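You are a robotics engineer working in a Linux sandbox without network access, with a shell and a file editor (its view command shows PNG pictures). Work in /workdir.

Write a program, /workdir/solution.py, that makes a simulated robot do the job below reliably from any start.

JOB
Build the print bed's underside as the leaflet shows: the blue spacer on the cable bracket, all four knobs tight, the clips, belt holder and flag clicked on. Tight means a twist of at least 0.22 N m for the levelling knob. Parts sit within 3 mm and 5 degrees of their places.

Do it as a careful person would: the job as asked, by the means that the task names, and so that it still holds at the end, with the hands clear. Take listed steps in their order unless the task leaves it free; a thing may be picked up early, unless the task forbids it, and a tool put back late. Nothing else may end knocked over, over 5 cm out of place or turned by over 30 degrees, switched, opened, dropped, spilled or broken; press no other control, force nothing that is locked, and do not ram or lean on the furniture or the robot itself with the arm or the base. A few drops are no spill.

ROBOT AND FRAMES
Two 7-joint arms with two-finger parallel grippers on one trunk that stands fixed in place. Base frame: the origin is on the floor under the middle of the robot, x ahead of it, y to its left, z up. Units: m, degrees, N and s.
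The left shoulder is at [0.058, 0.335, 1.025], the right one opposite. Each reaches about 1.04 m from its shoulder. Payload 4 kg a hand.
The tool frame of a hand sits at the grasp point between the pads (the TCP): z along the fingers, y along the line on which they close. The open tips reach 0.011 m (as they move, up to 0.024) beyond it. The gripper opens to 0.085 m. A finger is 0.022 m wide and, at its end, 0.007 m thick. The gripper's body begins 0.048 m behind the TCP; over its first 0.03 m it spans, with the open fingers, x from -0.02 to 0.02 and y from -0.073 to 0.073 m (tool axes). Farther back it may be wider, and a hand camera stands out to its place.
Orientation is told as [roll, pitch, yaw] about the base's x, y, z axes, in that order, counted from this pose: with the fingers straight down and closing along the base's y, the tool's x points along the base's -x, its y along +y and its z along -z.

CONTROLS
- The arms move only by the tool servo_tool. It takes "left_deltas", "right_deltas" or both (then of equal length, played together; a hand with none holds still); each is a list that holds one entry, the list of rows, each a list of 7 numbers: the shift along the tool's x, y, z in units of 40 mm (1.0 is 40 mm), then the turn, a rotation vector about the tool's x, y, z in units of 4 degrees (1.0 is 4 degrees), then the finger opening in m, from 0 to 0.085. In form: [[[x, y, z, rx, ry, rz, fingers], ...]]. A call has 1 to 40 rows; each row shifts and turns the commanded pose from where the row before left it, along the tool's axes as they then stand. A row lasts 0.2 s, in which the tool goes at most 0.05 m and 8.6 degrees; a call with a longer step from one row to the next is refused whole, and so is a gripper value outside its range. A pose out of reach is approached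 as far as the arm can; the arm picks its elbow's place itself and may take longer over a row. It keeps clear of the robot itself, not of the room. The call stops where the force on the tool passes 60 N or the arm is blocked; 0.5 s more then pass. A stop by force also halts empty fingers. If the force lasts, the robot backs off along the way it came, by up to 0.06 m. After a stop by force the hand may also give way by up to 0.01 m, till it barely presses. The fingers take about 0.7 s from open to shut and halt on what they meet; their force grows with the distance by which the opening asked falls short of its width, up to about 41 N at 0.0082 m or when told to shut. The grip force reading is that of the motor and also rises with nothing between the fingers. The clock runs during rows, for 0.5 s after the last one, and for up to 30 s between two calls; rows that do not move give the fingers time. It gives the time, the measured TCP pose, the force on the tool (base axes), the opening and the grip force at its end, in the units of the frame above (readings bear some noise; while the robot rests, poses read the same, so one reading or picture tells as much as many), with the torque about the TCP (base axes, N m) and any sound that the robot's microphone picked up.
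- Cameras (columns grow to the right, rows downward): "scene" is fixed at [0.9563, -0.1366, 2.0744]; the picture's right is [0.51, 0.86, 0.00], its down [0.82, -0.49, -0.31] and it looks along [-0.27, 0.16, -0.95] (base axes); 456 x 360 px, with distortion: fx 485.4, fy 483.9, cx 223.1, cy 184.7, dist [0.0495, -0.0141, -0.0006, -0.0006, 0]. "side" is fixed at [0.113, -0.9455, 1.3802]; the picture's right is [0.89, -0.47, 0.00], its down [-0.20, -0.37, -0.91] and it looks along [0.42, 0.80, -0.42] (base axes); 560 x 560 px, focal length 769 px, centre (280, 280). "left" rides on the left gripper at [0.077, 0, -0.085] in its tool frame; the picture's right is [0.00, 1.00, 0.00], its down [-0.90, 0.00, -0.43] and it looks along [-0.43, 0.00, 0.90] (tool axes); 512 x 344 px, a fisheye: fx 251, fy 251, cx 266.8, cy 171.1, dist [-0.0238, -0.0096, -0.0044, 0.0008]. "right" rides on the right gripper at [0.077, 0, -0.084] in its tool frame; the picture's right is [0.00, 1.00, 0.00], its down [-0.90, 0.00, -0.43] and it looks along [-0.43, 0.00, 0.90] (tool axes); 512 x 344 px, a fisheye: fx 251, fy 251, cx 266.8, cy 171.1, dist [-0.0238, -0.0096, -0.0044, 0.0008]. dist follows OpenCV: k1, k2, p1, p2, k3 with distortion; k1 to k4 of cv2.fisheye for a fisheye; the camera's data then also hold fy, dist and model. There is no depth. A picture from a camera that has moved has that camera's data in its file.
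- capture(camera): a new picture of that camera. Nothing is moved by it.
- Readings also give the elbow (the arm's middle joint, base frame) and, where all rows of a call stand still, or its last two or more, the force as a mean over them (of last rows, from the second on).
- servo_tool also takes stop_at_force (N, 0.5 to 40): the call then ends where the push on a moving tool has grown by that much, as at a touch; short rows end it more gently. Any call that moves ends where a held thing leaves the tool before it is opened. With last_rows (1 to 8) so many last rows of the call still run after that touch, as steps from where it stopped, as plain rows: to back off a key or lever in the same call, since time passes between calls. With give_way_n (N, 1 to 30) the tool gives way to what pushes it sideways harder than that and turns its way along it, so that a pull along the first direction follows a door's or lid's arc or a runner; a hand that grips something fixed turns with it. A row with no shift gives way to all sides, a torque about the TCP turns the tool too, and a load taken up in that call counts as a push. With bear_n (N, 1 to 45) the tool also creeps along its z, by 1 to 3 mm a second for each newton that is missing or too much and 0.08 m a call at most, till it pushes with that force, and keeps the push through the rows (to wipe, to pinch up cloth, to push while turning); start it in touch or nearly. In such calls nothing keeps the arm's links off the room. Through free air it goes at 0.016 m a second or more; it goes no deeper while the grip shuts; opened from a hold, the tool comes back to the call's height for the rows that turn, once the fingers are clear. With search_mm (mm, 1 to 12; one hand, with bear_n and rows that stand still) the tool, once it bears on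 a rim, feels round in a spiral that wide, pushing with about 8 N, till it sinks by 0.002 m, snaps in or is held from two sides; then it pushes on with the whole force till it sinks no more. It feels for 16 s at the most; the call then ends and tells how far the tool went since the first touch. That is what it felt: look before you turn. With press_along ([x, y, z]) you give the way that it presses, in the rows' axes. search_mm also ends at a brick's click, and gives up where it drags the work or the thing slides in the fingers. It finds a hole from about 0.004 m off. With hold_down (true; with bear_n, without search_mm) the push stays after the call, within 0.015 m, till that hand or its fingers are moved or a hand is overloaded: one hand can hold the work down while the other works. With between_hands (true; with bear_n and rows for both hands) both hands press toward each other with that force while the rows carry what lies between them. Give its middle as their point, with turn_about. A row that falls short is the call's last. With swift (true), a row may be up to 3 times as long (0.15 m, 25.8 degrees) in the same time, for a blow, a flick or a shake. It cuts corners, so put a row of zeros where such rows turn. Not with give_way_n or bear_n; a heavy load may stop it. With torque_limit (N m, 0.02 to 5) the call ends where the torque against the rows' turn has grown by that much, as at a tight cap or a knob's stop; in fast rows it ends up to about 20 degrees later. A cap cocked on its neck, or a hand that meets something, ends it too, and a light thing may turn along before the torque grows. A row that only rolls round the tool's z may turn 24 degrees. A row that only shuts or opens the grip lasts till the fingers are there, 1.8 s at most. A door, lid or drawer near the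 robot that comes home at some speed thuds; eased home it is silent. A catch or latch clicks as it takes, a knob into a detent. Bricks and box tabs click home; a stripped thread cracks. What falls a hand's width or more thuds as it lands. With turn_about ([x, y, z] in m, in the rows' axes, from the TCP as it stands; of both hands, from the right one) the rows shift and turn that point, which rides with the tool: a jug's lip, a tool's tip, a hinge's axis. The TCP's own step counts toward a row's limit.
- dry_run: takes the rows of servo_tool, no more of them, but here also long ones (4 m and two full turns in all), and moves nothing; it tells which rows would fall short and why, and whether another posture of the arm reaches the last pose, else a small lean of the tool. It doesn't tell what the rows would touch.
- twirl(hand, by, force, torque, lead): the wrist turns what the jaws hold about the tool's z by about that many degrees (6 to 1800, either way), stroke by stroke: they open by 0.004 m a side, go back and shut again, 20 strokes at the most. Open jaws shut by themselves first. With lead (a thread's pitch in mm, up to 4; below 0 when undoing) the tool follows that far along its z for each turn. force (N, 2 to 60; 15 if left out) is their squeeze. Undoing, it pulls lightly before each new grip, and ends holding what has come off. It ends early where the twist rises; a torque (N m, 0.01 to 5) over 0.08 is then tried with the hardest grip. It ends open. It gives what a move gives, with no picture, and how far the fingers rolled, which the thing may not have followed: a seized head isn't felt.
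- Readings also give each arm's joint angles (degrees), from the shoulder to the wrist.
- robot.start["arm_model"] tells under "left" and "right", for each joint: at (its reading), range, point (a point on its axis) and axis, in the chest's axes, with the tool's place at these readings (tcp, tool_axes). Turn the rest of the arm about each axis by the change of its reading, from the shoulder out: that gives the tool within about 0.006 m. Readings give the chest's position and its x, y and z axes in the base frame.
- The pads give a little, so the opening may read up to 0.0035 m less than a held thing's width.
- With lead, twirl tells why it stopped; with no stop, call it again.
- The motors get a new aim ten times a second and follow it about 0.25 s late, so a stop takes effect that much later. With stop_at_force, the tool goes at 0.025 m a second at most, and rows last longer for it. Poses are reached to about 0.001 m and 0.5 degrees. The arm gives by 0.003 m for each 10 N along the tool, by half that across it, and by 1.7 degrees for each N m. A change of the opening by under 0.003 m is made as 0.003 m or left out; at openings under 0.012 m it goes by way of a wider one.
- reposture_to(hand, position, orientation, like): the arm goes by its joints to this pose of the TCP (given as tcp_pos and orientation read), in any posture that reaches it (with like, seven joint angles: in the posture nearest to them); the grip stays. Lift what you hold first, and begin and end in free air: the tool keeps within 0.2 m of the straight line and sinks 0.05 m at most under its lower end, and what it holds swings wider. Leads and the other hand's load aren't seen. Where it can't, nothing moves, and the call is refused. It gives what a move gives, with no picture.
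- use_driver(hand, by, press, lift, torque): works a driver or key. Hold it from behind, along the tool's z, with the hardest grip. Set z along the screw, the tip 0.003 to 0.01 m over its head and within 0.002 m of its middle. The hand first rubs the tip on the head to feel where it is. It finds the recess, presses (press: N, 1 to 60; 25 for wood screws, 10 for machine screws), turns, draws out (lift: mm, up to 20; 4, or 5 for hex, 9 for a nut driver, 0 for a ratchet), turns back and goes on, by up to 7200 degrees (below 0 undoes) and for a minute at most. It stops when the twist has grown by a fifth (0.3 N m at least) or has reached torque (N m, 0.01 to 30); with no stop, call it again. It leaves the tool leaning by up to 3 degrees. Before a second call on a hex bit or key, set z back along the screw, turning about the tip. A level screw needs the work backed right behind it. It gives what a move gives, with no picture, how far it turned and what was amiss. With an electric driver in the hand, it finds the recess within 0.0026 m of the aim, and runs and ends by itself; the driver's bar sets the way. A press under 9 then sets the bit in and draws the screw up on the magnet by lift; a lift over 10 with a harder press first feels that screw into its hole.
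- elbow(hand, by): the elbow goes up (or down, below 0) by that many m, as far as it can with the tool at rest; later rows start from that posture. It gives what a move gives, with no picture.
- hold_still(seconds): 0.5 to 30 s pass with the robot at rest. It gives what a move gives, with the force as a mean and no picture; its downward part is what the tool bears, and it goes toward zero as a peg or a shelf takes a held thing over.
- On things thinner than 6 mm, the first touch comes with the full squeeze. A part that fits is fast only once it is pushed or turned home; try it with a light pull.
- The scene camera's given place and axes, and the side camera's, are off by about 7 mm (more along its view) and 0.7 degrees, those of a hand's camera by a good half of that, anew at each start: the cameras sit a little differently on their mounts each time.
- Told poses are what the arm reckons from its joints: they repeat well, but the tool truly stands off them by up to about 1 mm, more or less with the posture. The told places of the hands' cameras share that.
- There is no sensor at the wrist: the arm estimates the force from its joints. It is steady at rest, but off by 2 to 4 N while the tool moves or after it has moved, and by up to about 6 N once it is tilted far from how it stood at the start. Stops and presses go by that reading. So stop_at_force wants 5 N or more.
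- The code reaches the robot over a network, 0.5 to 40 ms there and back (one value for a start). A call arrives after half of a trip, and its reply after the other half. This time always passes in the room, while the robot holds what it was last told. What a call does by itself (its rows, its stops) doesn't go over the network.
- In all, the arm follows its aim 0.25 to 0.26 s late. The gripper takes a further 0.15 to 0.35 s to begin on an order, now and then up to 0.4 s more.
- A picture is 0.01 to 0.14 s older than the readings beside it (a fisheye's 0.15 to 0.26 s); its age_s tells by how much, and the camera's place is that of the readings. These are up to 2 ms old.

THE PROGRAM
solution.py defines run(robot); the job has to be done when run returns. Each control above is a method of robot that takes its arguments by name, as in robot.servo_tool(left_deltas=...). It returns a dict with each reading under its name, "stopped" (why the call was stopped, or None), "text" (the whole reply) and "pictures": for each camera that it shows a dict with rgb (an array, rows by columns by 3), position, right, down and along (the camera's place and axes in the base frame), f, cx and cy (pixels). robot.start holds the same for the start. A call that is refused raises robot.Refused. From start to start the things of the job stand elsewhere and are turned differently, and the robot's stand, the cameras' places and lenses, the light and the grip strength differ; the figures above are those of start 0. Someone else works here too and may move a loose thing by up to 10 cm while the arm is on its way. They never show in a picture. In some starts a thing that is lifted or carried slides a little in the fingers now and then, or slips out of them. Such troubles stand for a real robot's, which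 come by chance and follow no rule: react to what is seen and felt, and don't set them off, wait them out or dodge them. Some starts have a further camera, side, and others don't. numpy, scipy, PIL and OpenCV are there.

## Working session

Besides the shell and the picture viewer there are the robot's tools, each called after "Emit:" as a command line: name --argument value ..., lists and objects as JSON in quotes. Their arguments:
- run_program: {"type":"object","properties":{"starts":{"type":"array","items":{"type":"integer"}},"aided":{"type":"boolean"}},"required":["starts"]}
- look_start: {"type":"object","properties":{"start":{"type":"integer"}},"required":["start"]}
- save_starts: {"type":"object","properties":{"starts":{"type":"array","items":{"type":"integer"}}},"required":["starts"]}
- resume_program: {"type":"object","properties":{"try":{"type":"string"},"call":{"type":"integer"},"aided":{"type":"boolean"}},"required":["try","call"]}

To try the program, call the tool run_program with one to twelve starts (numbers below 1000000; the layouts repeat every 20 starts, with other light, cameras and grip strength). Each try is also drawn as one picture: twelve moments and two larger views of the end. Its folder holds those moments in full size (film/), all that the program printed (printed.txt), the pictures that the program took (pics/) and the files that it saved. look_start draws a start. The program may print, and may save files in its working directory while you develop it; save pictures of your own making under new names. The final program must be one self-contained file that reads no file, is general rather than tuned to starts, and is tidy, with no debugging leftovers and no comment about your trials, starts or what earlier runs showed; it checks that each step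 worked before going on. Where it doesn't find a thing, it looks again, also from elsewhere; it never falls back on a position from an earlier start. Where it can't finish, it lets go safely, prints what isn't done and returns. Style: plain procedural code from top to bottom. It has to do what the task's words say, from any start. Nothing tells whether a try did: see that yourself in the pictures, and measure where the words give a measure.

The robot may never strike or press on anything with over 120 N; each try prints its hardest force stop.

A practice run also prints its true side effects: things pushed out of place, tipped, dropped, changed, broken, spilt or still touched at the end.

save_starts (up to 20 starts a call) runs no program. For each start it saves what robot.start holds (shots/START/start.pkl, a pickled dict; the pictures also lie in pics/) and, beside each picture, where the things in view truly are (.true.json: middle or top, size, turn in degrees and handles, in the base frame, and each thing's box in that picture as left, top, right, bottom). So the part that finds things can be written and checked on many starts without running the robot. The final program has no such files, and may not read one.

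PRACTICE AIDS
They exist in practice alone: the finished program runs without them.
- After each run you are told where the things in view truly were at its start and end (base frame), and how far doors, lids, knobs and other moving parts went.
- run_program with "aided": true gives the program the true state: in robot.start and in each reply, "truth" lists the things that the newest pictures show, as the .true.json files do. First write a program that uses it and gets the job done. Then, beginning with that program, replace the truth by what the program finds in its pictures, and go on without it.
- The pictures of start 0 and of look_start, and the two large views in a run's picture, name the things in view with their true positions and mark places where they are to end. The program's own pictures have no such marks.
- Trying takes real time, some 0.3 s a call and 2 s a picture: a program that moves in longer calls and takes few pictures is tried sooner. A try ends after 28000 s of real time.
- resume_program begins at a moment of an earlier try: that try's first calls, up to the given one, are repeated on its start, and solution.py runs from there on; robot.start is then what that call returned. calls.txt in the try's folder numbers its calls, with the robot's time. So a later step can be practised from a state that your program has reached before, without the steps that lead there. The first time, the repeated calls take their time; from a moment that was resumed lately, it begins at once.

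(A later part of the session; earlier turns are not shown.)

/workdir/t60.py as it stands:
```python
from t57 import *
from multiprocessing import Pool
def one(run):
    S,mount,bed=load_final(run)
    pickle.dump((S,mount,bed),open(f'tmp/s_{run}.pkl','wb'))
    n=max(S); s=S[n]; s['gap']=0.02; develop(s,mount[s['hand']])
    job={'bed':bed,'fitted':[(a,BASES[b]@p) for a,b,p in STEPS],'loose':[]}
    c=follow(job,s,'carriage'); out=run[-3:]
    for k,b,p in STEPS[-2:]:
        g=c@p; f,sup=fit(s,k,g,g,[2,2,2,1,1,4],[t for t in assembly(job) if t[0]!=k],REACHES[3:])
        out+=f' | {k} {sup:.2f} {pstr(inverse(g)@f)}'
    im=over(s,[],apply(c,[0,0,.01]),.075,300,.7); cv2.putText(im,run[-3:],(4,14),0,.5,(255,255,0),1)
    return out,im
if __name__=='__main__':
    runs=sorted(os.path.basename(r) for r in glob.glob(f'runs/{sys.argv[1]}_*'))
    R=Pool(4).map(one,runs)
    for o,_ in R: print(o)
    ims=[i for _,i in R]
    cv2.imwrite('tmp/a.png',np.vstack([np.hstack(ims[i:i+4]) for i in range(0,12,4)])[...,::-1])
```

Emit:
run_program --starts '[204,205,206,207,208,209,210,211,212,213,214,216]'

```text
start 204: the program ran to its end; ended at 1242 s after 578 calls; force stops 0; side effects: none; picture: runs/061_start204/film.png
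truly, at the start (base frame, m): cable bracket middle [0.827, 0.209, 0.758], turned -180.0 degrees; short bed spacer middle [0.777, 0.225, 0.756], turned -90.0 degrees; long bed spacer middle [0.73, 0.225, 0.758], turned -90.0 degrees; long bed spacer middle [0.683, 0.225, 0.758], turned -90.0 degrees; long bed spacer middle [0.636, 0.225, 0.758], turned -90.0 degrees; bed carriage middle [0.715, 0.363, 0.767], turned -90.0 degrees; linear bearing middle [0.769, -0.213, 0.76], turned -90.0 degrees; linear bearing middle [0.769, -0.273, 0.76], turned -90.0 degrees; linear bearing middle [0.701, -0.273, 0.76], turned -90.0 degrees; levelling knob middle [0.771, -0.073, 0.757], turned -90.0 degrees; levelling knob middle [0.771, -0.143, 0.757], turned -90.0 degrees; levelling knob middle [0.701, -0.073, 0.757], turned -90.0 degrees; levelling knob middle [0.701, -0.143, 0.757], turned -90.0 degrees; bearing clip middle [0.637, -0.202, 0.762], turned -90.0 degrees; bearing clip middle [0.637, -0.272, 0.762], turned -90.0 degrees; bearing clip middle [0.701, -0.212, 0.762], turned -90.0 degrees
truly, at the end (base frame, m): cable bracket middle [0.781, 0.149, 0.758], turned -91.0 degrees; short bed spacer middle [0.764, 0.149, 0.764], turned 26.0 degrees; long bed spacer middle [0.762, 0.0, 0.762], turned -106.0 degrees; long bed spacer middle [0.612, 0.001, 0.762], turned -115.0 degrees; long bed spacer middle [0.615, 0.152, 0.762], turned -92.0 degrees; bed carriage middle [0.688, 0.076, 0.777], turned -91.0 degrees; linear bearing middle [0.663, 0.113, 0.786], turned -91.0 degrees; linear bearing middle [0.688, 0.039, 0.786], turned -91.0 degrees; linear bearing middle [0.714, 0.112, 0.786], turned 89.0 degrees; levelling knob middle [0.762, -0.001, 0.783], turned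 -66.0 degrees; levelling knob middle [0.612, 0.001, 0.783], turned 29.0 degrees; levelling knob middle [0.765, 0.149, 0.783], turned -82.0 degrees; levelling knob middle [0.615, 0.151, 0.783], turned -121.0 degrees; bearing clip middle [0.663, 0.113, 0.788], turned -91.0 degrees; bearing clip middle [0.688, 0.039, 0.788], turned -91.0 degrees; bearing clip middle [0.715, 0.112, 0.788], turned -91.0 degrees
blue spacer: the fingers didn't get hold of it; trying again
All parts are fitted.

start 205: the program ran to its end; ended at 1174 s after 557 calls; force stops 0; side effects: none; picture: runs/061_start205/film.png
truly, at the start (base frame, m): cable bracket middle [0.827, 0.209, 0.758], turned -180.0 degrees; short bed spacer middle [0.777, 0.225, 0.756], turned -90.0 degrees; long bed spacer middle [0.73, 0.225, 0.758], turned -90.0 degrees; long bed spacer middle [0.683, 0.225, 0.758], turned -90.0 degrees; long bed spacer middle [0.636, 0.225, 0.758], turned -90.0 degrees; bed carriage middle [0.715, 0.363, 0.767], turned -90.0 degrees; linear bearing middle [0.769, -0.213, 0.76], turned -90.0 degrees; linear bearing middle [0.769, -0.273, 0.76], turned -90.0 degrees; linear bearing middle [0.701, -0.273, 0.76], turned -90.0 degrees; levelling knob middle [0.771, -0.073, 0.757], turned -90.0 degrees; levelling knob middle [0.771, -0.143, 0.757], turned -90.0 degrees; levelling knob middle [0.701, -0.073, 0.757], turned -90.0 degrees; levelling knob middle [0.701, -0.143, 0.757], turned -90.0 degrees; bearing clip middle [0.637, -0.202, 0.762], turned -90.0 degrees; bearing clip middle [0.637, -0.272, 0.762], turned -90.0 degrees; bearing clip middle [0.701, -0.212, 0.762], turned -90.0 degrees
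truly, at the end (base frame, m): cable bracket middle [0.782, 0.149, 0.758], turned -89.0 degrees; short bed spacer middle [0.765, 0.149, 0.764], turned -92.0 degrees; long bed spacer middle [0.615, 0.151, 0.762], turned -89.0 degrees; long bed spacer middle [0.613, 0.001, 0.762], turned -120.0 degrees; long bed spacer middle [0.763, -0.001, 0.762], turned -106.0 degrees; bed carriage middle [0.689, 0.075, 0.777], turned -91.0 degrees; linear bearing middle [0.689, 0.039, 0.786], turned -91.0 degrees; linear bearing middle [0.664, 0.113, 0.786], turned -91.0 degrees; linear bearing middle [0.716, 0.113, 0.786], turned -91.0 degrees; levelling knob middle [0.763, -0.001, 0.783], turned -67.0 degrees; levelling knob middle [0.613, 0.001, 0.783], turned -14.0 degrees; levelling knob middle [0.765, 0.149, 0.783], turned -72.0 degrees; levelling knob middle [0.615, 0.151, 0.783], turned -67.0 degrees; bearing clip middle [0.664, 0.113, 0.788], turned -90.0 degrees; bearing clip middle [0.689, 0.038, 0.788], turned -91.0 degrees; bearing clip middle [0.716, 0.112, 0.788], turned -91.0 degrees
All parts are fitted.

start 206: the program ran to its end; ended at 1268 s after 594 calls; force stops 0; side effects: none; picture: runs/061_start206/film.png
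truly, at the start (base frame, m): cable bracket middle [0.827, 0.209, 0.758], turned -180.0 degrees; short bed spacer middle [0.777, 0.225, 0.756], turned -90.0 degrees; long bed spacer middle [0.73, 0.225, 0.758], turned -90.0 degrees; long bed spacer middle [0.683, 0.225, 0.758], turned -90.0 degrees; long bed spacer middle [0.636, 0.225, 0.758], turned -90.0 degrees; bed carriage middle [0.715, 0.363, 0.767], turned -90.0 degrees; linear bearing middle [0.769, -0.213, 0.76], turned -90.0 degrees; linear bearing middle [0.769, -0.273, 0.76], turned -90.0 degrees; linear bearing middle [0.701, -0.273, 0.76], turned -90.0 degrees; levelling knob middle [0.771, -0.073, 0.757], turned -90.0 degrees; levelling knob middle [0.771, -0.143, 0.757], turned -90.0 degrees; levelling knob middle [0.701, -0.073, 0.757], turned -90.0 degrees; levelling knob middle [0.701, -0.143, 0.757], turned -90.0 degrees; bearing clip middle [0.637, -0.202, 0.762], turned -90.0 degrees; bearing clip middle [0.637, -0.272, 0.762], turned -90.0 degrees; bearing clip middle [0.701, -0.212, 0.762], turned -90.0 degrees
truly, at the end (base frame, m): cable bracket middle [0.782, 0.149, 0.758], turned -90.0 degrees; short bed spacer middle [0.766, 0.15, 0.764], turned -105.0 degrees; long bed spacer middle [0.617, 0.151, 0.762], turned -101.0 degrees; long bed spacer middle [0.614, 0.002, 0.762], turned -119.0 degrees; long bed spacer middle [0.764, -0.001, 0.762], turned -105.0 degrees; bed carriage middle [0.69, 0.075, 0.777], turned -91.0 degrees; linear bearing middle [0.665, 0.113, 0.786], turned -91.0 degrees; linear bearing middle [0.69, 0.038, 0.786], turned -91.0 degrees; linear bearing middle [0.717, 0.113, 0.786], turned -91.0 degrees; levelling knob middle [0.764, -0.001, 0.783], turned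 -74.0 degrees; levelling knob middle [0.614, 0.001, 0.783], turned -16.0 degrees; levelling knob middle [0.766, 0.149, 0.783], turned -98.0 degrees; levelling knob middle [0.616, 0.151, 0.783], turned -65.0 degrees; bearing clip middle [0.717, 0.112, 0.788], turned -91.0 degrees; bearing clip middle [0.69, 0.038, 0.788], turned -91.0 degrees; bearing clip middle [0.665, 0.113, 0.788], turned -91.0 degrees
carriage: it slipped out of the fingers; trying again
carriage: it slipped out of the fingers; trying again
All parts are fitted.

start 207: the program ran to its end; ended at 1186 s after 562 calls; force stops 0; side effects: none; picture: runs/061_start207/film.png
truly, at the start (base frame, m): cable bracket middle [0.827, 0.209, 0.758], turned -180.0 degrees; short bed spacer middle [0.777, 0.225, 0.756], turned -90.0 degrees; long bed spacer middle [0.73, 0.225, 0.758], turned -90.0 degrees; long bed spacer middle [0.683, 0.225, 0.758], turned -90.0 degrees; long bed spacer middle [0.636, 0.225, 0.758], turned -90.0 degrees; bed carriage middle [0.715, 0.363, 0.767], turned -90.0 degrees; linear bearing middle [0.769, -0.213, 0.76], turned -90.0 degrees; linear bearing middle [0.769, -0.273, 0.76], turned -90.0 degrees; linear bearing middle [0.701, -0.273, 0.76], turned -90.0 degrees; levelling knob middle [0.771, -0.073, 0.757], turned -90.0 degrees; levelling knob middle [0.771, -0.143, 0.757], turned -90.0 degrees; levelling knob middle [0.701, -0.073, 0.757], turned -90.0 degrees; levelling knob middle [0.701, -0.143, 0.757], turned -90.0 degrees; bearing clip middle [0.637, -0.202, 0.762], turned -90.0 degrees; bearing clip middle [0.637, -0.272, 0.762], turned -90.0 degrees; bearing clip middle [0.701, -0.212, 0.762], turned -90.0 degrees
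truly, at the end (base frame, m): cable bracket middle [0.781, 0.148, 0.758], turned -92.0 degrees; short bed spacer middle [0.765, 0.149, 0.764], turned -90.0 degrees; long bed spacer middle [0.613, 0.0, 0.762], turned -99.0 degrees; long bed spacer middle [0.615, 0.151, 0.762], turned -89.0 degrees; long bed spacer middle [0.762, -0.002, 0.762], turned 13.0 degrees; bed carriage middle [0.689, 0.074, 0.777], turned -91.0 degrees; linear bearing middle [0.664, 0.112, 0.786], turned -91.0 degrees; linear bearing middle [0.688, 0.038, 0.786], turned -91.0 degrees; linear bearing middle [0.716, 0.111, 0.786], turned 89.0 degrees; levelling knob middle [0.763, -0.002, 0.783], turned -76.0 degrees; levelling knob middle [0.613, 0.001, 0.783], turned -6.0 degrees; levelling knob middle [0.765, 0.148, 0.783], turned -79.0 degrees; levelling knob middle [0.615, 0.151, 0.783], turned -82.0 degrees; bearing clip middle [0.663, 0.112, 0.788], turned -91.0 degrees; bearing clip middle [0.688, 0.038, 0.788], turned -90.0 degrees; bearing clip middle [0.715, 0.111, 0.788], turned -91.0 degrees
red spacer: the fingers didn't get hold of it; trying again
All parts are fitted.

start 208: the program ran to its end; ended at 1181 s after 562 calls; force stops 0; side effects: none; picture: runs/061_start208/film.png
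truly, at the start (base frame, m): cable bracket middle [0.827, 0.209, 0.758], turned -180.0 degrees; short bed spacer middle [0.777, 0.225, 0.756], turned -90.0 degrees; long bed spacer middle [0.73, 0.225, 0.758], turned -90.0 degrees; long bed spacer middle [0.683, 0.225, 0.758], turned -90.0 degrees; long bed spacer middle [0.636, 0.225, 0.758], turned -90.0 degrees; bed carriage middle [0.715, 0.363, 0.767], turned -90.0 degrees; linear bearing middle [0.769, -0.213, 0.76], turned -90.0 degrees; linear bearing middle [0.769, -0.273, 0.76], turned -90.0 degrees; linear bearing middle [0.701, -0.273, 0.76], turned -90.0 degrees; levelling knob middle [0.771, -0.073, 0.757], turned -90.0 degrees; levelling knob middle [0.771, -0.143, 0.757], turned -90.0 degrees; levelling knob middle [0.701, -0.073, 0.757], turned -90.0 degrees; levelling knob middle [0.701, -0.143, 0.757], turned -90.0 degrees; bearing clip middle [0.637, -0.202, 0.762], turned -90.0 degrees; bearing clip middle [0.637, -0.272, 0.762], turned -90.0 degrees; bearing clip middle [0.701, -0.212, 0.762], turned -90.0 degrees
truly, at the end (base frame, m): cable bracket middle [0.783, 0.147, 0.758], turned -93.0 degrees; short bed spacer middle [0.767, 0.148, 0.764], turned -92.0 degrees; long bed spacer middle [0.765, -0.003, 0.762], turned -104.0 degrees; long bed spacer middle [0.615, -0.001, 0.762], turned -111.0 degrees; long bed spacer middle [0.617, 0.15, 0.762], turned -82.0 degrees; bed carriage middle [0.691, 0.073, 0.777], turned -91.0 degrees; linear bearing middle [0.666, 0.111, 0.786], turned -91.0 degrees; linear bearing middle [0.691, 0.037, 0.786], turned -91.0 degrees; linear bearing middle [0.718, 0.11, 0.786], turned -91.0 degrees; levelling knob middle [0.765, -0.003, 0.783], turned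 -77.0 degrees; levelling knob middle [0.615, -0.001, 0.783], turned -3.0 degrees; levelling knob middle [0.767, 0.147, 0.783], turned -85.0 degrees; levelling knob middle [0.617, 0.149, 0.783], turned -84.0 degrees; bearing clip middle [0.666, 0.11, 0.788], turned -91.0 degrees; bearing clip middle [0.691, 0.036, 0.788], turned -91.0 degrees; bearing clip middle [0.718, 0.11, 0.788], turned -91.0 degrees
All parts are fitted.

start 209: the program ran to its end; ended at 1235 s after 579 calls; force stops 0; side effects: none; picture: runs/061_start209/film.png
truly, at the start (base frame, m): cable bracket middle [0.827, 0.209, 0.758], turned -180.0 degrees; short bed spacer middle [0.777, 0.225, 0.756], turned -90.0 degrees; long bed spacer middle [0.73, 0.225, 0.758], turned -90.0 degrees; long bed spacer middle [0.683, 0.225, 0.758], turned -90.0 degrees; long bed spacer middle [0.636, 0.225, 0.758], turned -90.0 degrees; bed carriage middle [0.715, 0.363, 0.767], turned -90.0 degrees; linear bearing middle [0.769, -0.213, 0.76], turned -90.0 degrees; linear bearing middle [0.769, -0.273, 0.76], turned -90.0 degrees; linear bearing middle [0.701, -0.273, 0.76], turned -90.0 degrees; levelling knob middle [0.771, -0.073, 0.757], turned -90.0 degrees; levelling knob middle [0.771, -0.143, 0.757], turned -90.0 degrees; levelling knob middle [0.701, -0.073, 0.757], turned -90.0 degrees; levelling knob middle [0.701, -0.143, 0.757], turned -90.0 degrees; bearing clip middle [0.637, -0.202, 0.762], turned -90.0 degrees; bearing clip middle [0.637, -0.272, 0.762], turned -90.0 degrees; bearing clip middle [0.701, -0.212, 0.762], turned -90.0 degrees
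truly, at the end (base frame, m): cable bracket middle [0.783, 0.149, 0.758], turned -90.0 degrees; short bed spacer middle [0.767, 0.149, 0.764], turned -92.0 degrees; long bed spacer middle [0.614, 0.001, 0.762], turned -122.0 degrees; long bed spacer middle [0.617, 0.151, 0.762], turned -93.0 degrees; long bed spacer middle [0.764, -0.001, 0.762], turned -107.0 degrees; bed carriage middle [0.691, 0.075, 0.777], turned -91.0 degrees; linear bearing middle [0.666, 0.113, 0.786], turned -91.0 degrees; linear bearing middle [0.69, 0.039, 0.786], turned -91.0 degrees; linear bearing middle [0.718, 0.112, 0.786], turned -91.0 degrees; levelling knob middle [0.616, 0.151, 0.783], turned -68.0 degrees; levelling knob middle [0.614, 0.001, 0.783], turned 49.0 degrees; levelling knob middle [0.766, 0.149, 0.783], turned -79.0 degrees; levelling knob middle [0.764, -0.001, 0.783], turned -116.0 degrees; bearing clip middle [0.665, 0.112, 0.788], turned -91.0 degrees; bearing clip middle [0.69, 0.038, 0.788], turned -91.0 degrees; bearing clip middle [0.717, 0.111, 0.788], turned -91.0 degrees
All parts are fitted.

start 210: the program ran to its end; ended at 1135 s after 552 calls; force stops 0; side effects: none; picture: runs/061_start210/film.png
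truly, at the start (base frame, m): cable bracket middle [0.827, 0.209, 0.758], turned -180.0 degrees; short bed spacer middle [0.777, 0.225, 0.756], turned -90.0 degrees; long bed spacer middle [0.73, 0.225, 0.758], turned -90.0 degrees; long bed spacer middle [0.683, 0.225, 0.758], turned -90.0 degrees; long bed spacer middle [0.636, 0.225, 0.758], turned -90.0 degrees; bed carriage middle [0.715, 0.363, 0.767], turned -90.0 degrees; linear bearing middle [0.769, -0.213, 0.76], turned -90.0 degrees; linear bearing middle [0.769, -0.273, 0.76], turned -90.0 degrees; linear bearing middle [0.701, -0.273, 0.76], turned -90.0 degrees; levelling knob middle [0.771, -0.073, 0.757], turned -90.0 degrees; levelling knob middle [0.771, -0.143, 0.757], turned -90.0 degrees; levelling knob middle [0.701, -0.073, 0.757], turned -90.0 degrees; levelling knob middle [0.701, -0.143, 0.757], turned -90.0 degrees; bearing clip middle [0.637, -0.202, 0.762], turned -90.0 degrees; bearing clip middle [0.637, -0.272, 0.762], turned -90.0 degrees; bearing clip middle [0.701, -0.212, 0.762], turned -90.0 degrees
truly, at the end (base frame, m): cable bracket middle [0.783, 0.149, 0.758], turned -91.0 degrees; short bed spacer middle [0.766, 0.149, 0.764], turned -93.0 degrees; long bed spacer middle [0.764, -0.001, 0.762], turned -111.0 degrees; long bed spacer middle [0.617, 0.15, 0.762], turned -93.0 degrees; long bed spacer middle [0.615, 0.001, 0.762], turned -106.0 degrees; bed carriage middle [0.691, 0.075, 0.777], turned -91.0 degrees; linear bearing middle [0.665, 0.113, 0.786], turned -90.0 degrees; linear bearing middle [0.69, 0.038, 0.786], turned -90.0 degrees; linear bearing middle [0.717, 0.111, 0.786], turned 88.0 degrees; levelling knob middle [0.765, -0.001, 0.783], turned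 -84.0 degrees; levelling knob middle [0.615, 0.001, 0.783], turned -9.0 degrees; levelling knob middle [0.767, 0.149, 0.783], turned -97.0 degrees; levelling knob middle [0.617, 0.151, 0.783], turned -92.0 degrees; bearing clip middle [0.665, 0.112, 0.788], turned -91.0 degrees; bearing clip middle [0.69, 0.038, 0.788], turned -91.0 degrees; bearing clip middle [0.717, 0.111, 0.788], turned -91.0 degrees
All parts are fitted.

start 211: the program ran to its end; ended at 1238 s after 588 calls; force stops 0; side effects: none; picture: runs/061_start211/film.png
truly, at the start (base frame, m): cable bracket middle [0.827, 0.209, 0.758], turned -180.0 degrees; short bed spacer middle [0.777, 0.225, 0.756], turned -90.0 degrees; long bed spacer middle [0.73, 0.225, 0.758], turned -90.0 degrees; long bed spacer middle [0.683, 0.225, 0.758], turned -90.0 degrees; long bed spacer middle [0.636, 0.225, 0.758], turned -90.0 degrees; bed carriage middle [0.715, 0.363, 0.767], turned -90.0 degrees; linear bearing middle [0.769, -0.213, 0.76], turned -90.0 degrees; linear bearing middle [0.769, -0.273, 0.76], turned -90.0 degrees; linear bearing middle [0.701, -0.273, 0.76], turned -90.0 degrees; levelling knob middle [0.771, -0.073, 0.757], turned -90.0 degrees; levelling knob middle [0.771, -0.143, 0.757], turned -90.0 degrees; levelling knob middle [0.701, -0.073, 0.757], turned -90.0 degrees; levelling knob middle [0.701, -0.143, 0.757], turned -90.0 degrees; bearing clip middle [0.637, -0.202, 0.762], turned -90.0 degrees; bearing clip middle [0.637, -0.272, 0.762], turned -90.0 degrees; bearing clip middle [0.701, -0.212, 0.762], turned -90.0 degrees
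truly, at the end (base frame, m): cable bracket middle [0.781, 0.149, 0.758], turned -91.0 degrees; short bed spacer middle [0.764, 0.149, 0.764], turned -94.0 degrees; long bed spacer middle [0.613, 0.001, 0.762], turned -121.0 degrees; long bed spacer middle [0.615, 0.151, 0.762], turned -91.0 degrees; long bed spacer middle [0.762, -0.001, 0.762], turned -103.0 degrees; bed carriage middle [0.689, 0.075, 0.777], turned -91.0 degrees; linear bearing middle [0.664, 0.113, 0.786], turned -91.0 degrees; linear bearing middle [0.688, 0.038, 0.786], turned -90.0 degrees; linear bearing middle [0.715, 0.111, 0.786], turned -91.0 degrees; levelling knob middle [0.763, -0.001, 0.783], turned -60.0 degrees; levelling knob middle [0.613, 0.001, 0.783], turned 21.0 degrees; levelling knob middle [0.765, 0.149, 0.783], turned -78.0 degrees; levelling knob middle [0.615, 0.151, 0.783], turned -142.0 degrees; bearing clip middle [0.715, 0.111, 0.788], turned -91.0 degrees; bearing clip middle [0.689, 0.038, 0.788], turned -91.0 degrees; bearing clip middle [0.663, 0.112, 0.788], turned -91.0 degrees
All parts are fitted.

start 212: the program ran to its end; ended at 1152 s after 565 calls; force stops 0; side effects: none; picture: runs/061_start212/film.png
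truly, at the start (base frame, m): cable bracket middle [0.827, 0.209, 0.758], turned -180.0 degrees; short bed spacer middle [0.777, 0.225, 0.756], turned -90.0 degrees; long bed spacer middle [0.73, 0.225, 0.758], turned -90.0 degrees; long bed spacer middle [0.683, 0.225, 0.758], turned -90.0 degrees; long bed spacer middle [0.636, 0.225, 0.758], turned -90.0 degrees; bed carriage middle [0.715, 0.363, 0.767], turned -90.0 degrees; linear bearing middle [0.769, -0.213, 0.76], turned -90.0 degrees; linear bearing middle [0.769, -0.273, 0.76], turned -90.0 degrees; linear bearing middle [0.701, -0.273, 0.76], turned -90.0 degrees; levelling knob middle [0.771, -0.073, 0.757], turned -90.0 degrees; levelling knob middle [0.771, -0.143, 0.757], turned -90.0 degrees; levelling knob middle [0.701, -0.073, 0.757], turned -90.0 degrees; levelling knob middle [0.701, -0.143, 0.757], turned -90.0 degrees; bearing clip middle [0.637, -0.202, 0.762], turned -90.0 degrees; bearing clip middle [0.637, -0.272, 0.762], turned -90.0 degrees; bearing clip middle [0.701, -0.212, 0.762], turned -90.0 degrees
truly, at the end (base frame, m): cable bracket middle [0.783, 0.15, 0.758], turned -92.0 degrees; short bed spacer middle [0.766, 0.15, 0.764], turned -90.0 degrees; long bed spacer middle [0.614, 0.002, 0.762], turned -107.0 degrees; long bed spacer middle [0.618, 0.152, 0.762], turned -91.0 degrees; long bed spacer middle [0.764, 0.0, 0.762], turned -115.0 degrees; bed carriage middle [0.691, 0.077, 0.777], turned -91.0 degrees; linear bearing middle [0.691, 0.04, 0.786], turned -91.0 degrees; linear bearing middle [0.666, 0.115, 0.786], turned -91.0 degrees; linear bearing middle [0.717, 0.113, 0.786], turned -91.0 degrees; levelling knob middle [0.765, 0.0, 0.783], turned -56.0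 degrees; levelling knob middle [0.615, 0.002, 0.783], turned 9.0 degrees; levelling knob middle [0.767, 0.15, 0.783], turned -88.0 degrees; levelling knob middle [0.617, 0.152, 0.783], turned -103.0 degrees; bearing clip middle [0.666, 0.114, 0.788], turned -90.0 degrees; bearing clip middle [0.691, 0.04, 0.788], turned -92.0 degrees; bearing clip middle [0.718, 0.113, 0.788], turned -91.0 degrees
All parts are fitted.

start 213: the program ran to its end; ended at 1198 s after 572 calls; force stops 0; side effects: none; picture: runs/061_start213/film.png
truly, at the start (base frame, m): cable bracket middle [0.827, 0.209, 0.758], turned -180.0 degrees; short bed spacer middle [0.777, 0.225, 0.756], turned -90.0 degrees; long bed spacer middle [0.73, 0.225, 0.758], turned -90.0 degrees; long bed spacer middle [0.683, 0.225, 0.758], turned -90.0 degrees; long bed spacer middle [0.636, 0.225, 0.758], turned -90.0 degrees; bed carriage middle [0.715, 0.363, 0.767], turned -90.0 degrees; linear bearing middle [0.769, -0.213, 0.76], turned -90.0 degrees; linear bearing middle [0.769, -0.273, 0.76], turned -90.0 degrees; linear bearing middle [0.701, -0.273, 0.76], turned -90.0 degrees; levelling knob middle [0.771, -0.073, 0.757], turned -90.0 degrees; levelling knob middle [0.771, -0.143, 0.757], turned -90.0 degrees; levelling knob middle [0.701, -0.073, 0.757], turned -90.0 degrees; levelling knob middle [0.701, -0.143, 0.757], turned -90.0 degrees; bearing clip middle [0.637, -0.202, 0.762], turned -90.0 degrees; bearing clip middle [0.637, -0.272, 0.762], turned -90.0 degrees; bearing clip middle [0.701, -0.212, 0.762], turned -90.0 degrees
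truly, at the end (base frame, m): cable bracket middle [0.781, 0.148, 0.758], turned -90.0 degrees; short bed spacer middle [0.764, 0.148, 0.764], turned -91.0 degrees; long bed spacer middle [0.762, -0.002, 0.762], turned -108.0 degrees; long bed spacer middle [0.615, 0.15, 0.762], turned -94.0 degrees; long bed spacer middle [0.612, 0.0, 0.762], turned -106.0 degrees; bed carriage middle [0.689, 0.074, 0.777], turned -91.0 degrees; linear bearing middle [0.688, 0.036, 0.786], turned -91.0 degrees; linear bearing middle [0.663, 0.112, 0.786], turned -91.0 degrees; linear bearing middle [0.715, 0.111, 0.786], turned 89.0 degrees; levelling knob middle [0.762, -0.002, 0.783], turned -56.0 degrees; levelling knob middle [0.612, 0.0, 0.783], turned -8.0 degrees; levelling knob middle [0.765, 0.148, 0.783], turned -81.0 degrees; levelling knob middle [0.615, 0.15, 0.783], turned -29.0 degrees; bearing clip middle [0.715, 0.111, 0.788], turned -91.0 degrees; bearing clip middle [0.688, 0.037, 0.788], turned -91.0 degrees; bearing clip middle [0.663, 0.112, 0.788], turned -91.0 degrees
knob: it slipped out of the fingers; trying again
bearing: it slipped out of the fingers; trying again
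All parts are fitted.

start 214: the program ran to its end; ended at 1321 s after 638 calls; force stops 0; side effects: none; picture: runs/061_start214/film.png
truly, at the start (base frame, m): cable bracket middle [0.827, 0.209, 0.758], turned -180.0 degrees; short bed spacer middle [0.777, 0.225, 0.756], turned -90.0 degrees; long bed spacer middle [0.73, 0.225, 0.758], turned -90.0 degrees; long bed spacer middle [0.683, 0.225, 0.758], turned -90.0 degrees; long bed spacer middle [0.636, 0.225, 0.758], turned -90.0 degrees; bed carriage middle [0.715, 0.363, 0.767], turned -90.0 degrees; linear bearing middle [0.769, -0.213, 0.76], turned -90.0 degrees; linear bearing middle [0.769, -0.273, 0.76], turned -90.0 degrees; linear bearing middle [0.701, -0.273, 0.76], turned -90.0 degrees; levelling knob middle [0.771, -0.073, 0.757], turned -90.0 degrees; levelling knob middle [0.771, -0.143, 0.757], turned -90.0 degrees; levelling knob middle [0.701, -0.073, 0.757], turned -90.0 degrees; levelling knob middle [0.701, -0.143, 0.757], turned -90.0 degrees; bearing clip middle [0.637, -0.202, 0.762], turned -90.0 degrees; bearing clip middle [0.637, -0.272, 0.762], turned -90.0 degrees; bearing clip middle [0.701, -0.212, 0.762], turned -90.0 degrees
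truly, at the end (base frame, m): cable bracket middle [0.781, 0.151, 0.758], turned -91.0 degrees; short bed spacer middle [0.765, 0.151, 0.764], turned -94.0 degrees; long bed spacer middle [0.613, 0.002, 0.762], turned -120.0 degrees; long bed spacer middle [0.763, 0.001, 0.762], turned -108.0 degrees; long bed spacer middle [0.615, 0.152, 0.762], turned -90.0 degrees; bed carriage middle [0.69, 0.077, 0.777], turned -90.0 degrees; linear bearing middle [0.69, 0.039, 0.786], turned -90.0 degrees; linear bearing middle [0.664, 0.115, 0.786], turned -90.0 degrees; linear bearing middle [0.716, 0.114, 0.786], turned -91.0 degrees; levelling knob middle [0.764, 0.001, 0.783], turned -62.0 degrees; levelling knob middle [0.615, 0.152, 0.783], turned -116.0 degrees; levelling knob middle [0.765, 0.151, 0.783], turned -75.0 degrees; levelling knob middle [0.614, 0.002, 0.783], turned -96.0 degrees; bearing clip middle [0.664, 0.114, 0.788], turned -91.0 degrees; bearing clip middle [0.69, 0.04, 0.788], turned -90.0 degrees; bearing clip middle [0.716, 0.114, 0.788], turned -90.0 degrees
cable bracket: it slipped out of the fingers; trying again
bearing: it slipped out of the fingers; trying again
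All parts are fitted.

start 216: the program ran to its end; ended at 1310 s after 610 calls; force stops 0; side effects: none; picture: runs/061_start216/film.png
truly, at the start (base frame, m): cable bracket middle [0.827, 0.209, 0.758], turned -180.0 degrees; short bed spacer middle [0.777, 0.225, 0.756], turned -90.0 degrees; long bed spacer middle [0.73, 0.225, 0.758], turned -90.0 degrees; long bed spacer middle [0.683, 0.225, 0.758], turned -90.0 degrees; long bed spacer middle [0.636, 0.225, 0.758], turned -90.0 degrees; bed carriage middle [0.715, 0.363, 0.767], turned -90.0 degrees; linear bearing middle [0.769, -0.213, 0.76], turned -90.0 degrees; linear bearing middle [0.769, -0.273, 0.76], turned -90.0 degrees; linear bearing middle [0.701, -0.273, 0.76], turned -90.0 degrees; levelling knob middle [0.771, -0.073, 0.757], turned -90.0 degrees; levelling knob middle [0.771, -0.143, 0.757], turned -90.0 degrees; levelling knob middle [0.701, -0.073, 0.757], turned -90.0 degrees; levelling knob middle [0.701, -0.143, 0.757], turned -90.0 degrees; bearing clip middle [0.637, -0.202, 0.762], turned -90.0 degrees; bearing clip middle [0.637, -0.272, 0.762], turned -90.0 degrees; bearing clip middle [0.701, -0.212, 0.762], turned -90.0 degrees
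truly, at the end (base frame, m): cable bracket middle [0.782, 0.146, 0.758], turned -93.0 degrees; short bed spacer middle [0.766, 0.147, 0.764], turned -25.0 degrees; long bed spacer middle [0.763, -0.003, 0.762], turned -108.0 degrees; long bed spacer middle [0.613, -0.001, 0.762], turned -115.0 degrees; long bed spacer middle [0.616, 0.149, 0.762], turned -89.0 degrees; bed carriage middle [0.69, 0.073, 0.777], turned -91.0 degrees; linear bearing middle [0.664, 0.111, 0.786], turned -91.0 degrees; linear bearing middle [0.689, 0.036, 0.786], turned -91.0 degrees; linear bearing middle [0.716, 0.11, 0.786], turned -92.0 degrees; levelling knob middle [0.614, -0.001, 0.783], turned 15.0 degrees; levelling knob middle [0.616, 0.149, 0.783], turned -109.0 degrees; levelling knob middle [0.766, 0.147, 0.783], turned 131.0 degrees; levelling knob middle [0.764, -0.003, 0.783], turned -128.0 degrees; bearing clip middle [0.664, 0.11, 0.788], turned -91.0 degrees; bearing clip middle [0.689, 0.036, 0.788], turned -91.0 degrees; bearing clip middle [0.716, 0.109, 0.788], turned -91.0 degrees
cable bracket: the fingers didn't get hold of it; trying again
All parts are fitted.
```

```bash
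cd /workdir && cmp solution.py tmp/final_061.py && echo "solution.py is the build that was run" && python t60.py 061
```

```text
solution.py is the build that was run
204 | belt holder 0.84 [-0.5, -0.2, -0.9] [-0.4, 0.1, -1.1] | flag 0.67 [-0.7, 0.4, -0.2] [-0.2, 0.5, -1.4]
205 | belt holder 0.84 [-0.6, -0.1, -1.3] [-0.3, -0.1, -1.0] | flag 0.87 [-0.3, 0.3, 0.1] [0.1, 0.3, -0.2]
206 | belt holder 0.87 [-0.4, -0.1, -0.5] [0.2, -0.4, -1.2] | flag 0.75 [-0.4, 0.4, -0.1] [0.2, 0.0, 0.0]
207 | belt holder 0.83 [-0.5, 0.1, -0.5] [0.2, 0.0, -0.1] | flag 0.69 [0.0, 0.3, 0.4] [-0.4, -0.1, -0.0]
208 | belt holder 0.86 [-0.5, 0.1, -0.9] [-0.0, -0.1, -1.1] | flag 0.88 [-0.5, 0.6, -0.0] [-0.2, 0.2, -0.6]
209 | belt holder 0.81 [-0.3, -0.1, -1.5] [-0.3, 0.3, -1.2] | flag 0.74 [-0.3, 0.3, 0.5] [-0.1, 0.4, -0.0]
210 | belt holder 0.82 [-0.4, 0.1, -1.8] [-0.3, 0.0, -0.9] | flag 0.83 [-0.4, 0.5, 0.0] [-0.3, 0.5, -0.3]
211 | belt holder 0.86 [-0.5, 0.2, -1.0] [0.2, -0.2, -0.2] | flag 0.91 [-0.3, 0.5, 0.5] [-0.1, 0.1, -0.3]
212 | belt holder 0.84 [-0.1, -0.3, -1.2] [-0.4, 0.2, -0.5] | flag 0.81 [0.2, -0.3, -0.4] [0.2, 0.1, 0.7]
213 | belt holder 0.86 [-0.6, 0.1, -0.9] [0.0, -0.0, -0.8] | flag 0.86 [-0.4, 0.6, 0.3] [0.0, 0.2, -1.7]
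214 | belt holder 0.82 [-0.3, -0.0, -1.1] [0.0, 0.2, -0.7] | flag 0.84 [0.1, 0.3, 0.1] [0.1, -0.0, -0.2]
216 | belt holder 0.83 [-0.5, 0.1, -1.6] [-0.5, -0.1, -1.2] | flag 0.84 [-0.7, 0.6, 0.1] [-0.2, 1.0, -0.8]
```

```bash
cd /workdir && for r in runs/061_*; do echo "== $r"; cat $r/printed.txt; done; ls runs/061_start204; grep -nE "open\(|pickle|imwrite|imread|truth|#DEV|TODO" solution.py; grep -nE "^(import|from) " solution.py
```

```text
== runs/061_start204
blue spacer: the fingers didn't get hold of it; trying again
All parts are fitted.
== runs/061_start205
All parts are fitted.
== runs/061_start206
carriage: it slipped out of the fingers; trying again
carriage: it slipped out of the fingers; trying again
All parts are fitted.
== runs/061_start207
red spacer: the fingers didn't get hold of it; trying again
All parts are fitted.
== runs/061_start208
All parts are fitted.
== runs/061_start209
All parts are fitted.
== runs/061_start210
All parts are fitted.
== runs/061_start211
All parts are fitted.
== runs/061_start212
All parts are fitted.
== runs/061_start213
knob: it slipped out of the fingers; trying again
bearing: it slipped out of the fingers; trying again
All parts are fitted.
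== runs/061_start214
cable bracket: it slipped out of the fingers; trying again
bearing: it slipped out of the fingers; trying again
All parts are fitted.
== runs/061_start216
cable bracket: the fingers didn't get hold of it; trying again
All parts are fitted.
calls.txt
film
film.png
pics
printed.txt
solution.py
6:from functools import partial
7:from itertools import permutations, product
8:from operator import itemgetter
10:import cv2
11:import numpy as np
12:from scipy.spatial.transform import Rotation
```

View /workdir/tmp/a.png

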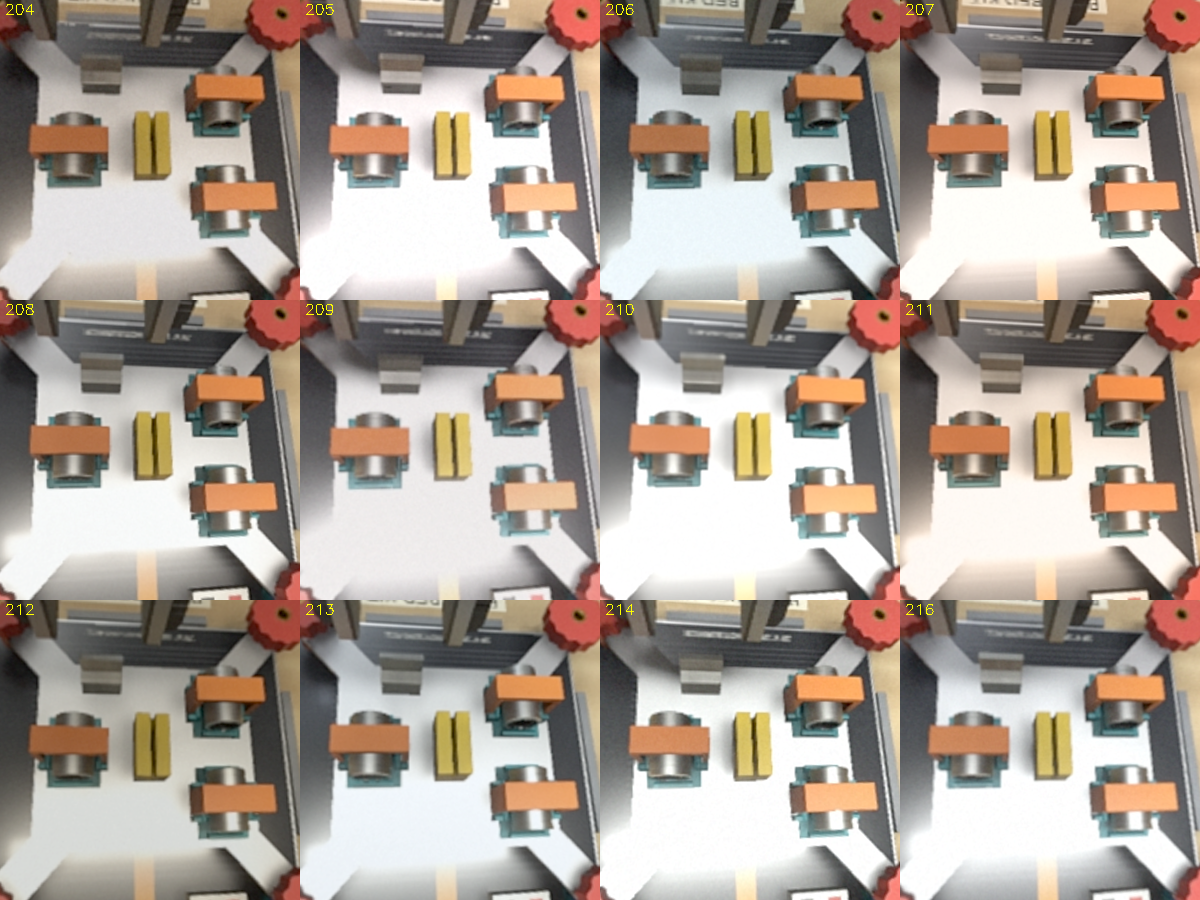

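View /workdir/runs/061_start216/film.png

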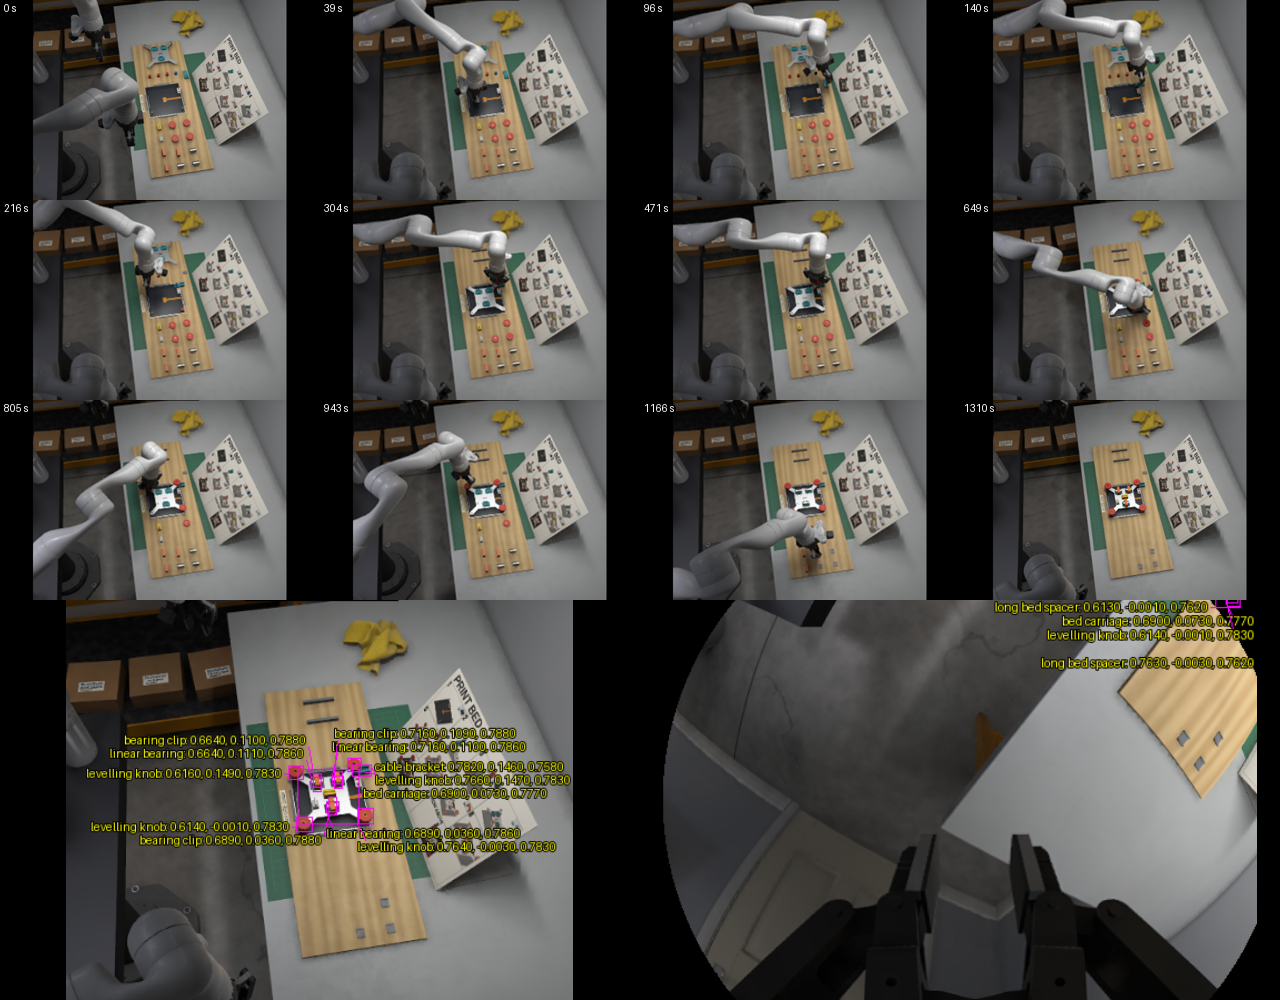

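```bash
cd /workdir && head -5 runs/061_start206/calls.txt | cut -c1-250; for r in runs/061_*; do echo "$r thud:$(grep -ci thud $r/calls.txt) crack:$(grep -ci crack $r/calls.txt) snap/click:$(grep -ciE 'snap|click' $r/calls.txt)"; done; grep -nE "^\s*#|  # " solution.py | grep -iE "start [0-9]|trial|earlier run|tried|test" | head
```

```text
1 1.7 s servo_tool
2 3.5 s servo_tool
3 3.5 s capture
4 3.9 s capture
5 6.6 s servo_tool
runs/061_start204 thud:0 crack:0 snap/click:0
runs/061_start205 thud:0 crack:0 snap/click:0
runs/061_start206 thud:0 crack:0 snap/click:0
runs/061_start207 thud:0 crack:0 snap/click:0
runs/061_start208 thud:0 crack:0 snap/click:0
runs/061_start209 thud:0 crack:0 snap/click:0
runs/061_start210 thud:0 crack:0 snap/click:0
runs/061_start211 thud:0 crack:0 snap/click:0
runs/061_start212 thud:0 crack:0 snap/click:0
runs/061_start213 thud:0 crack:0 snap/click:0
runs/061_start214 thud:0 crack:0 snap/click:0
runs/061_start216 thud:0 crack:0 snap/click:0
```

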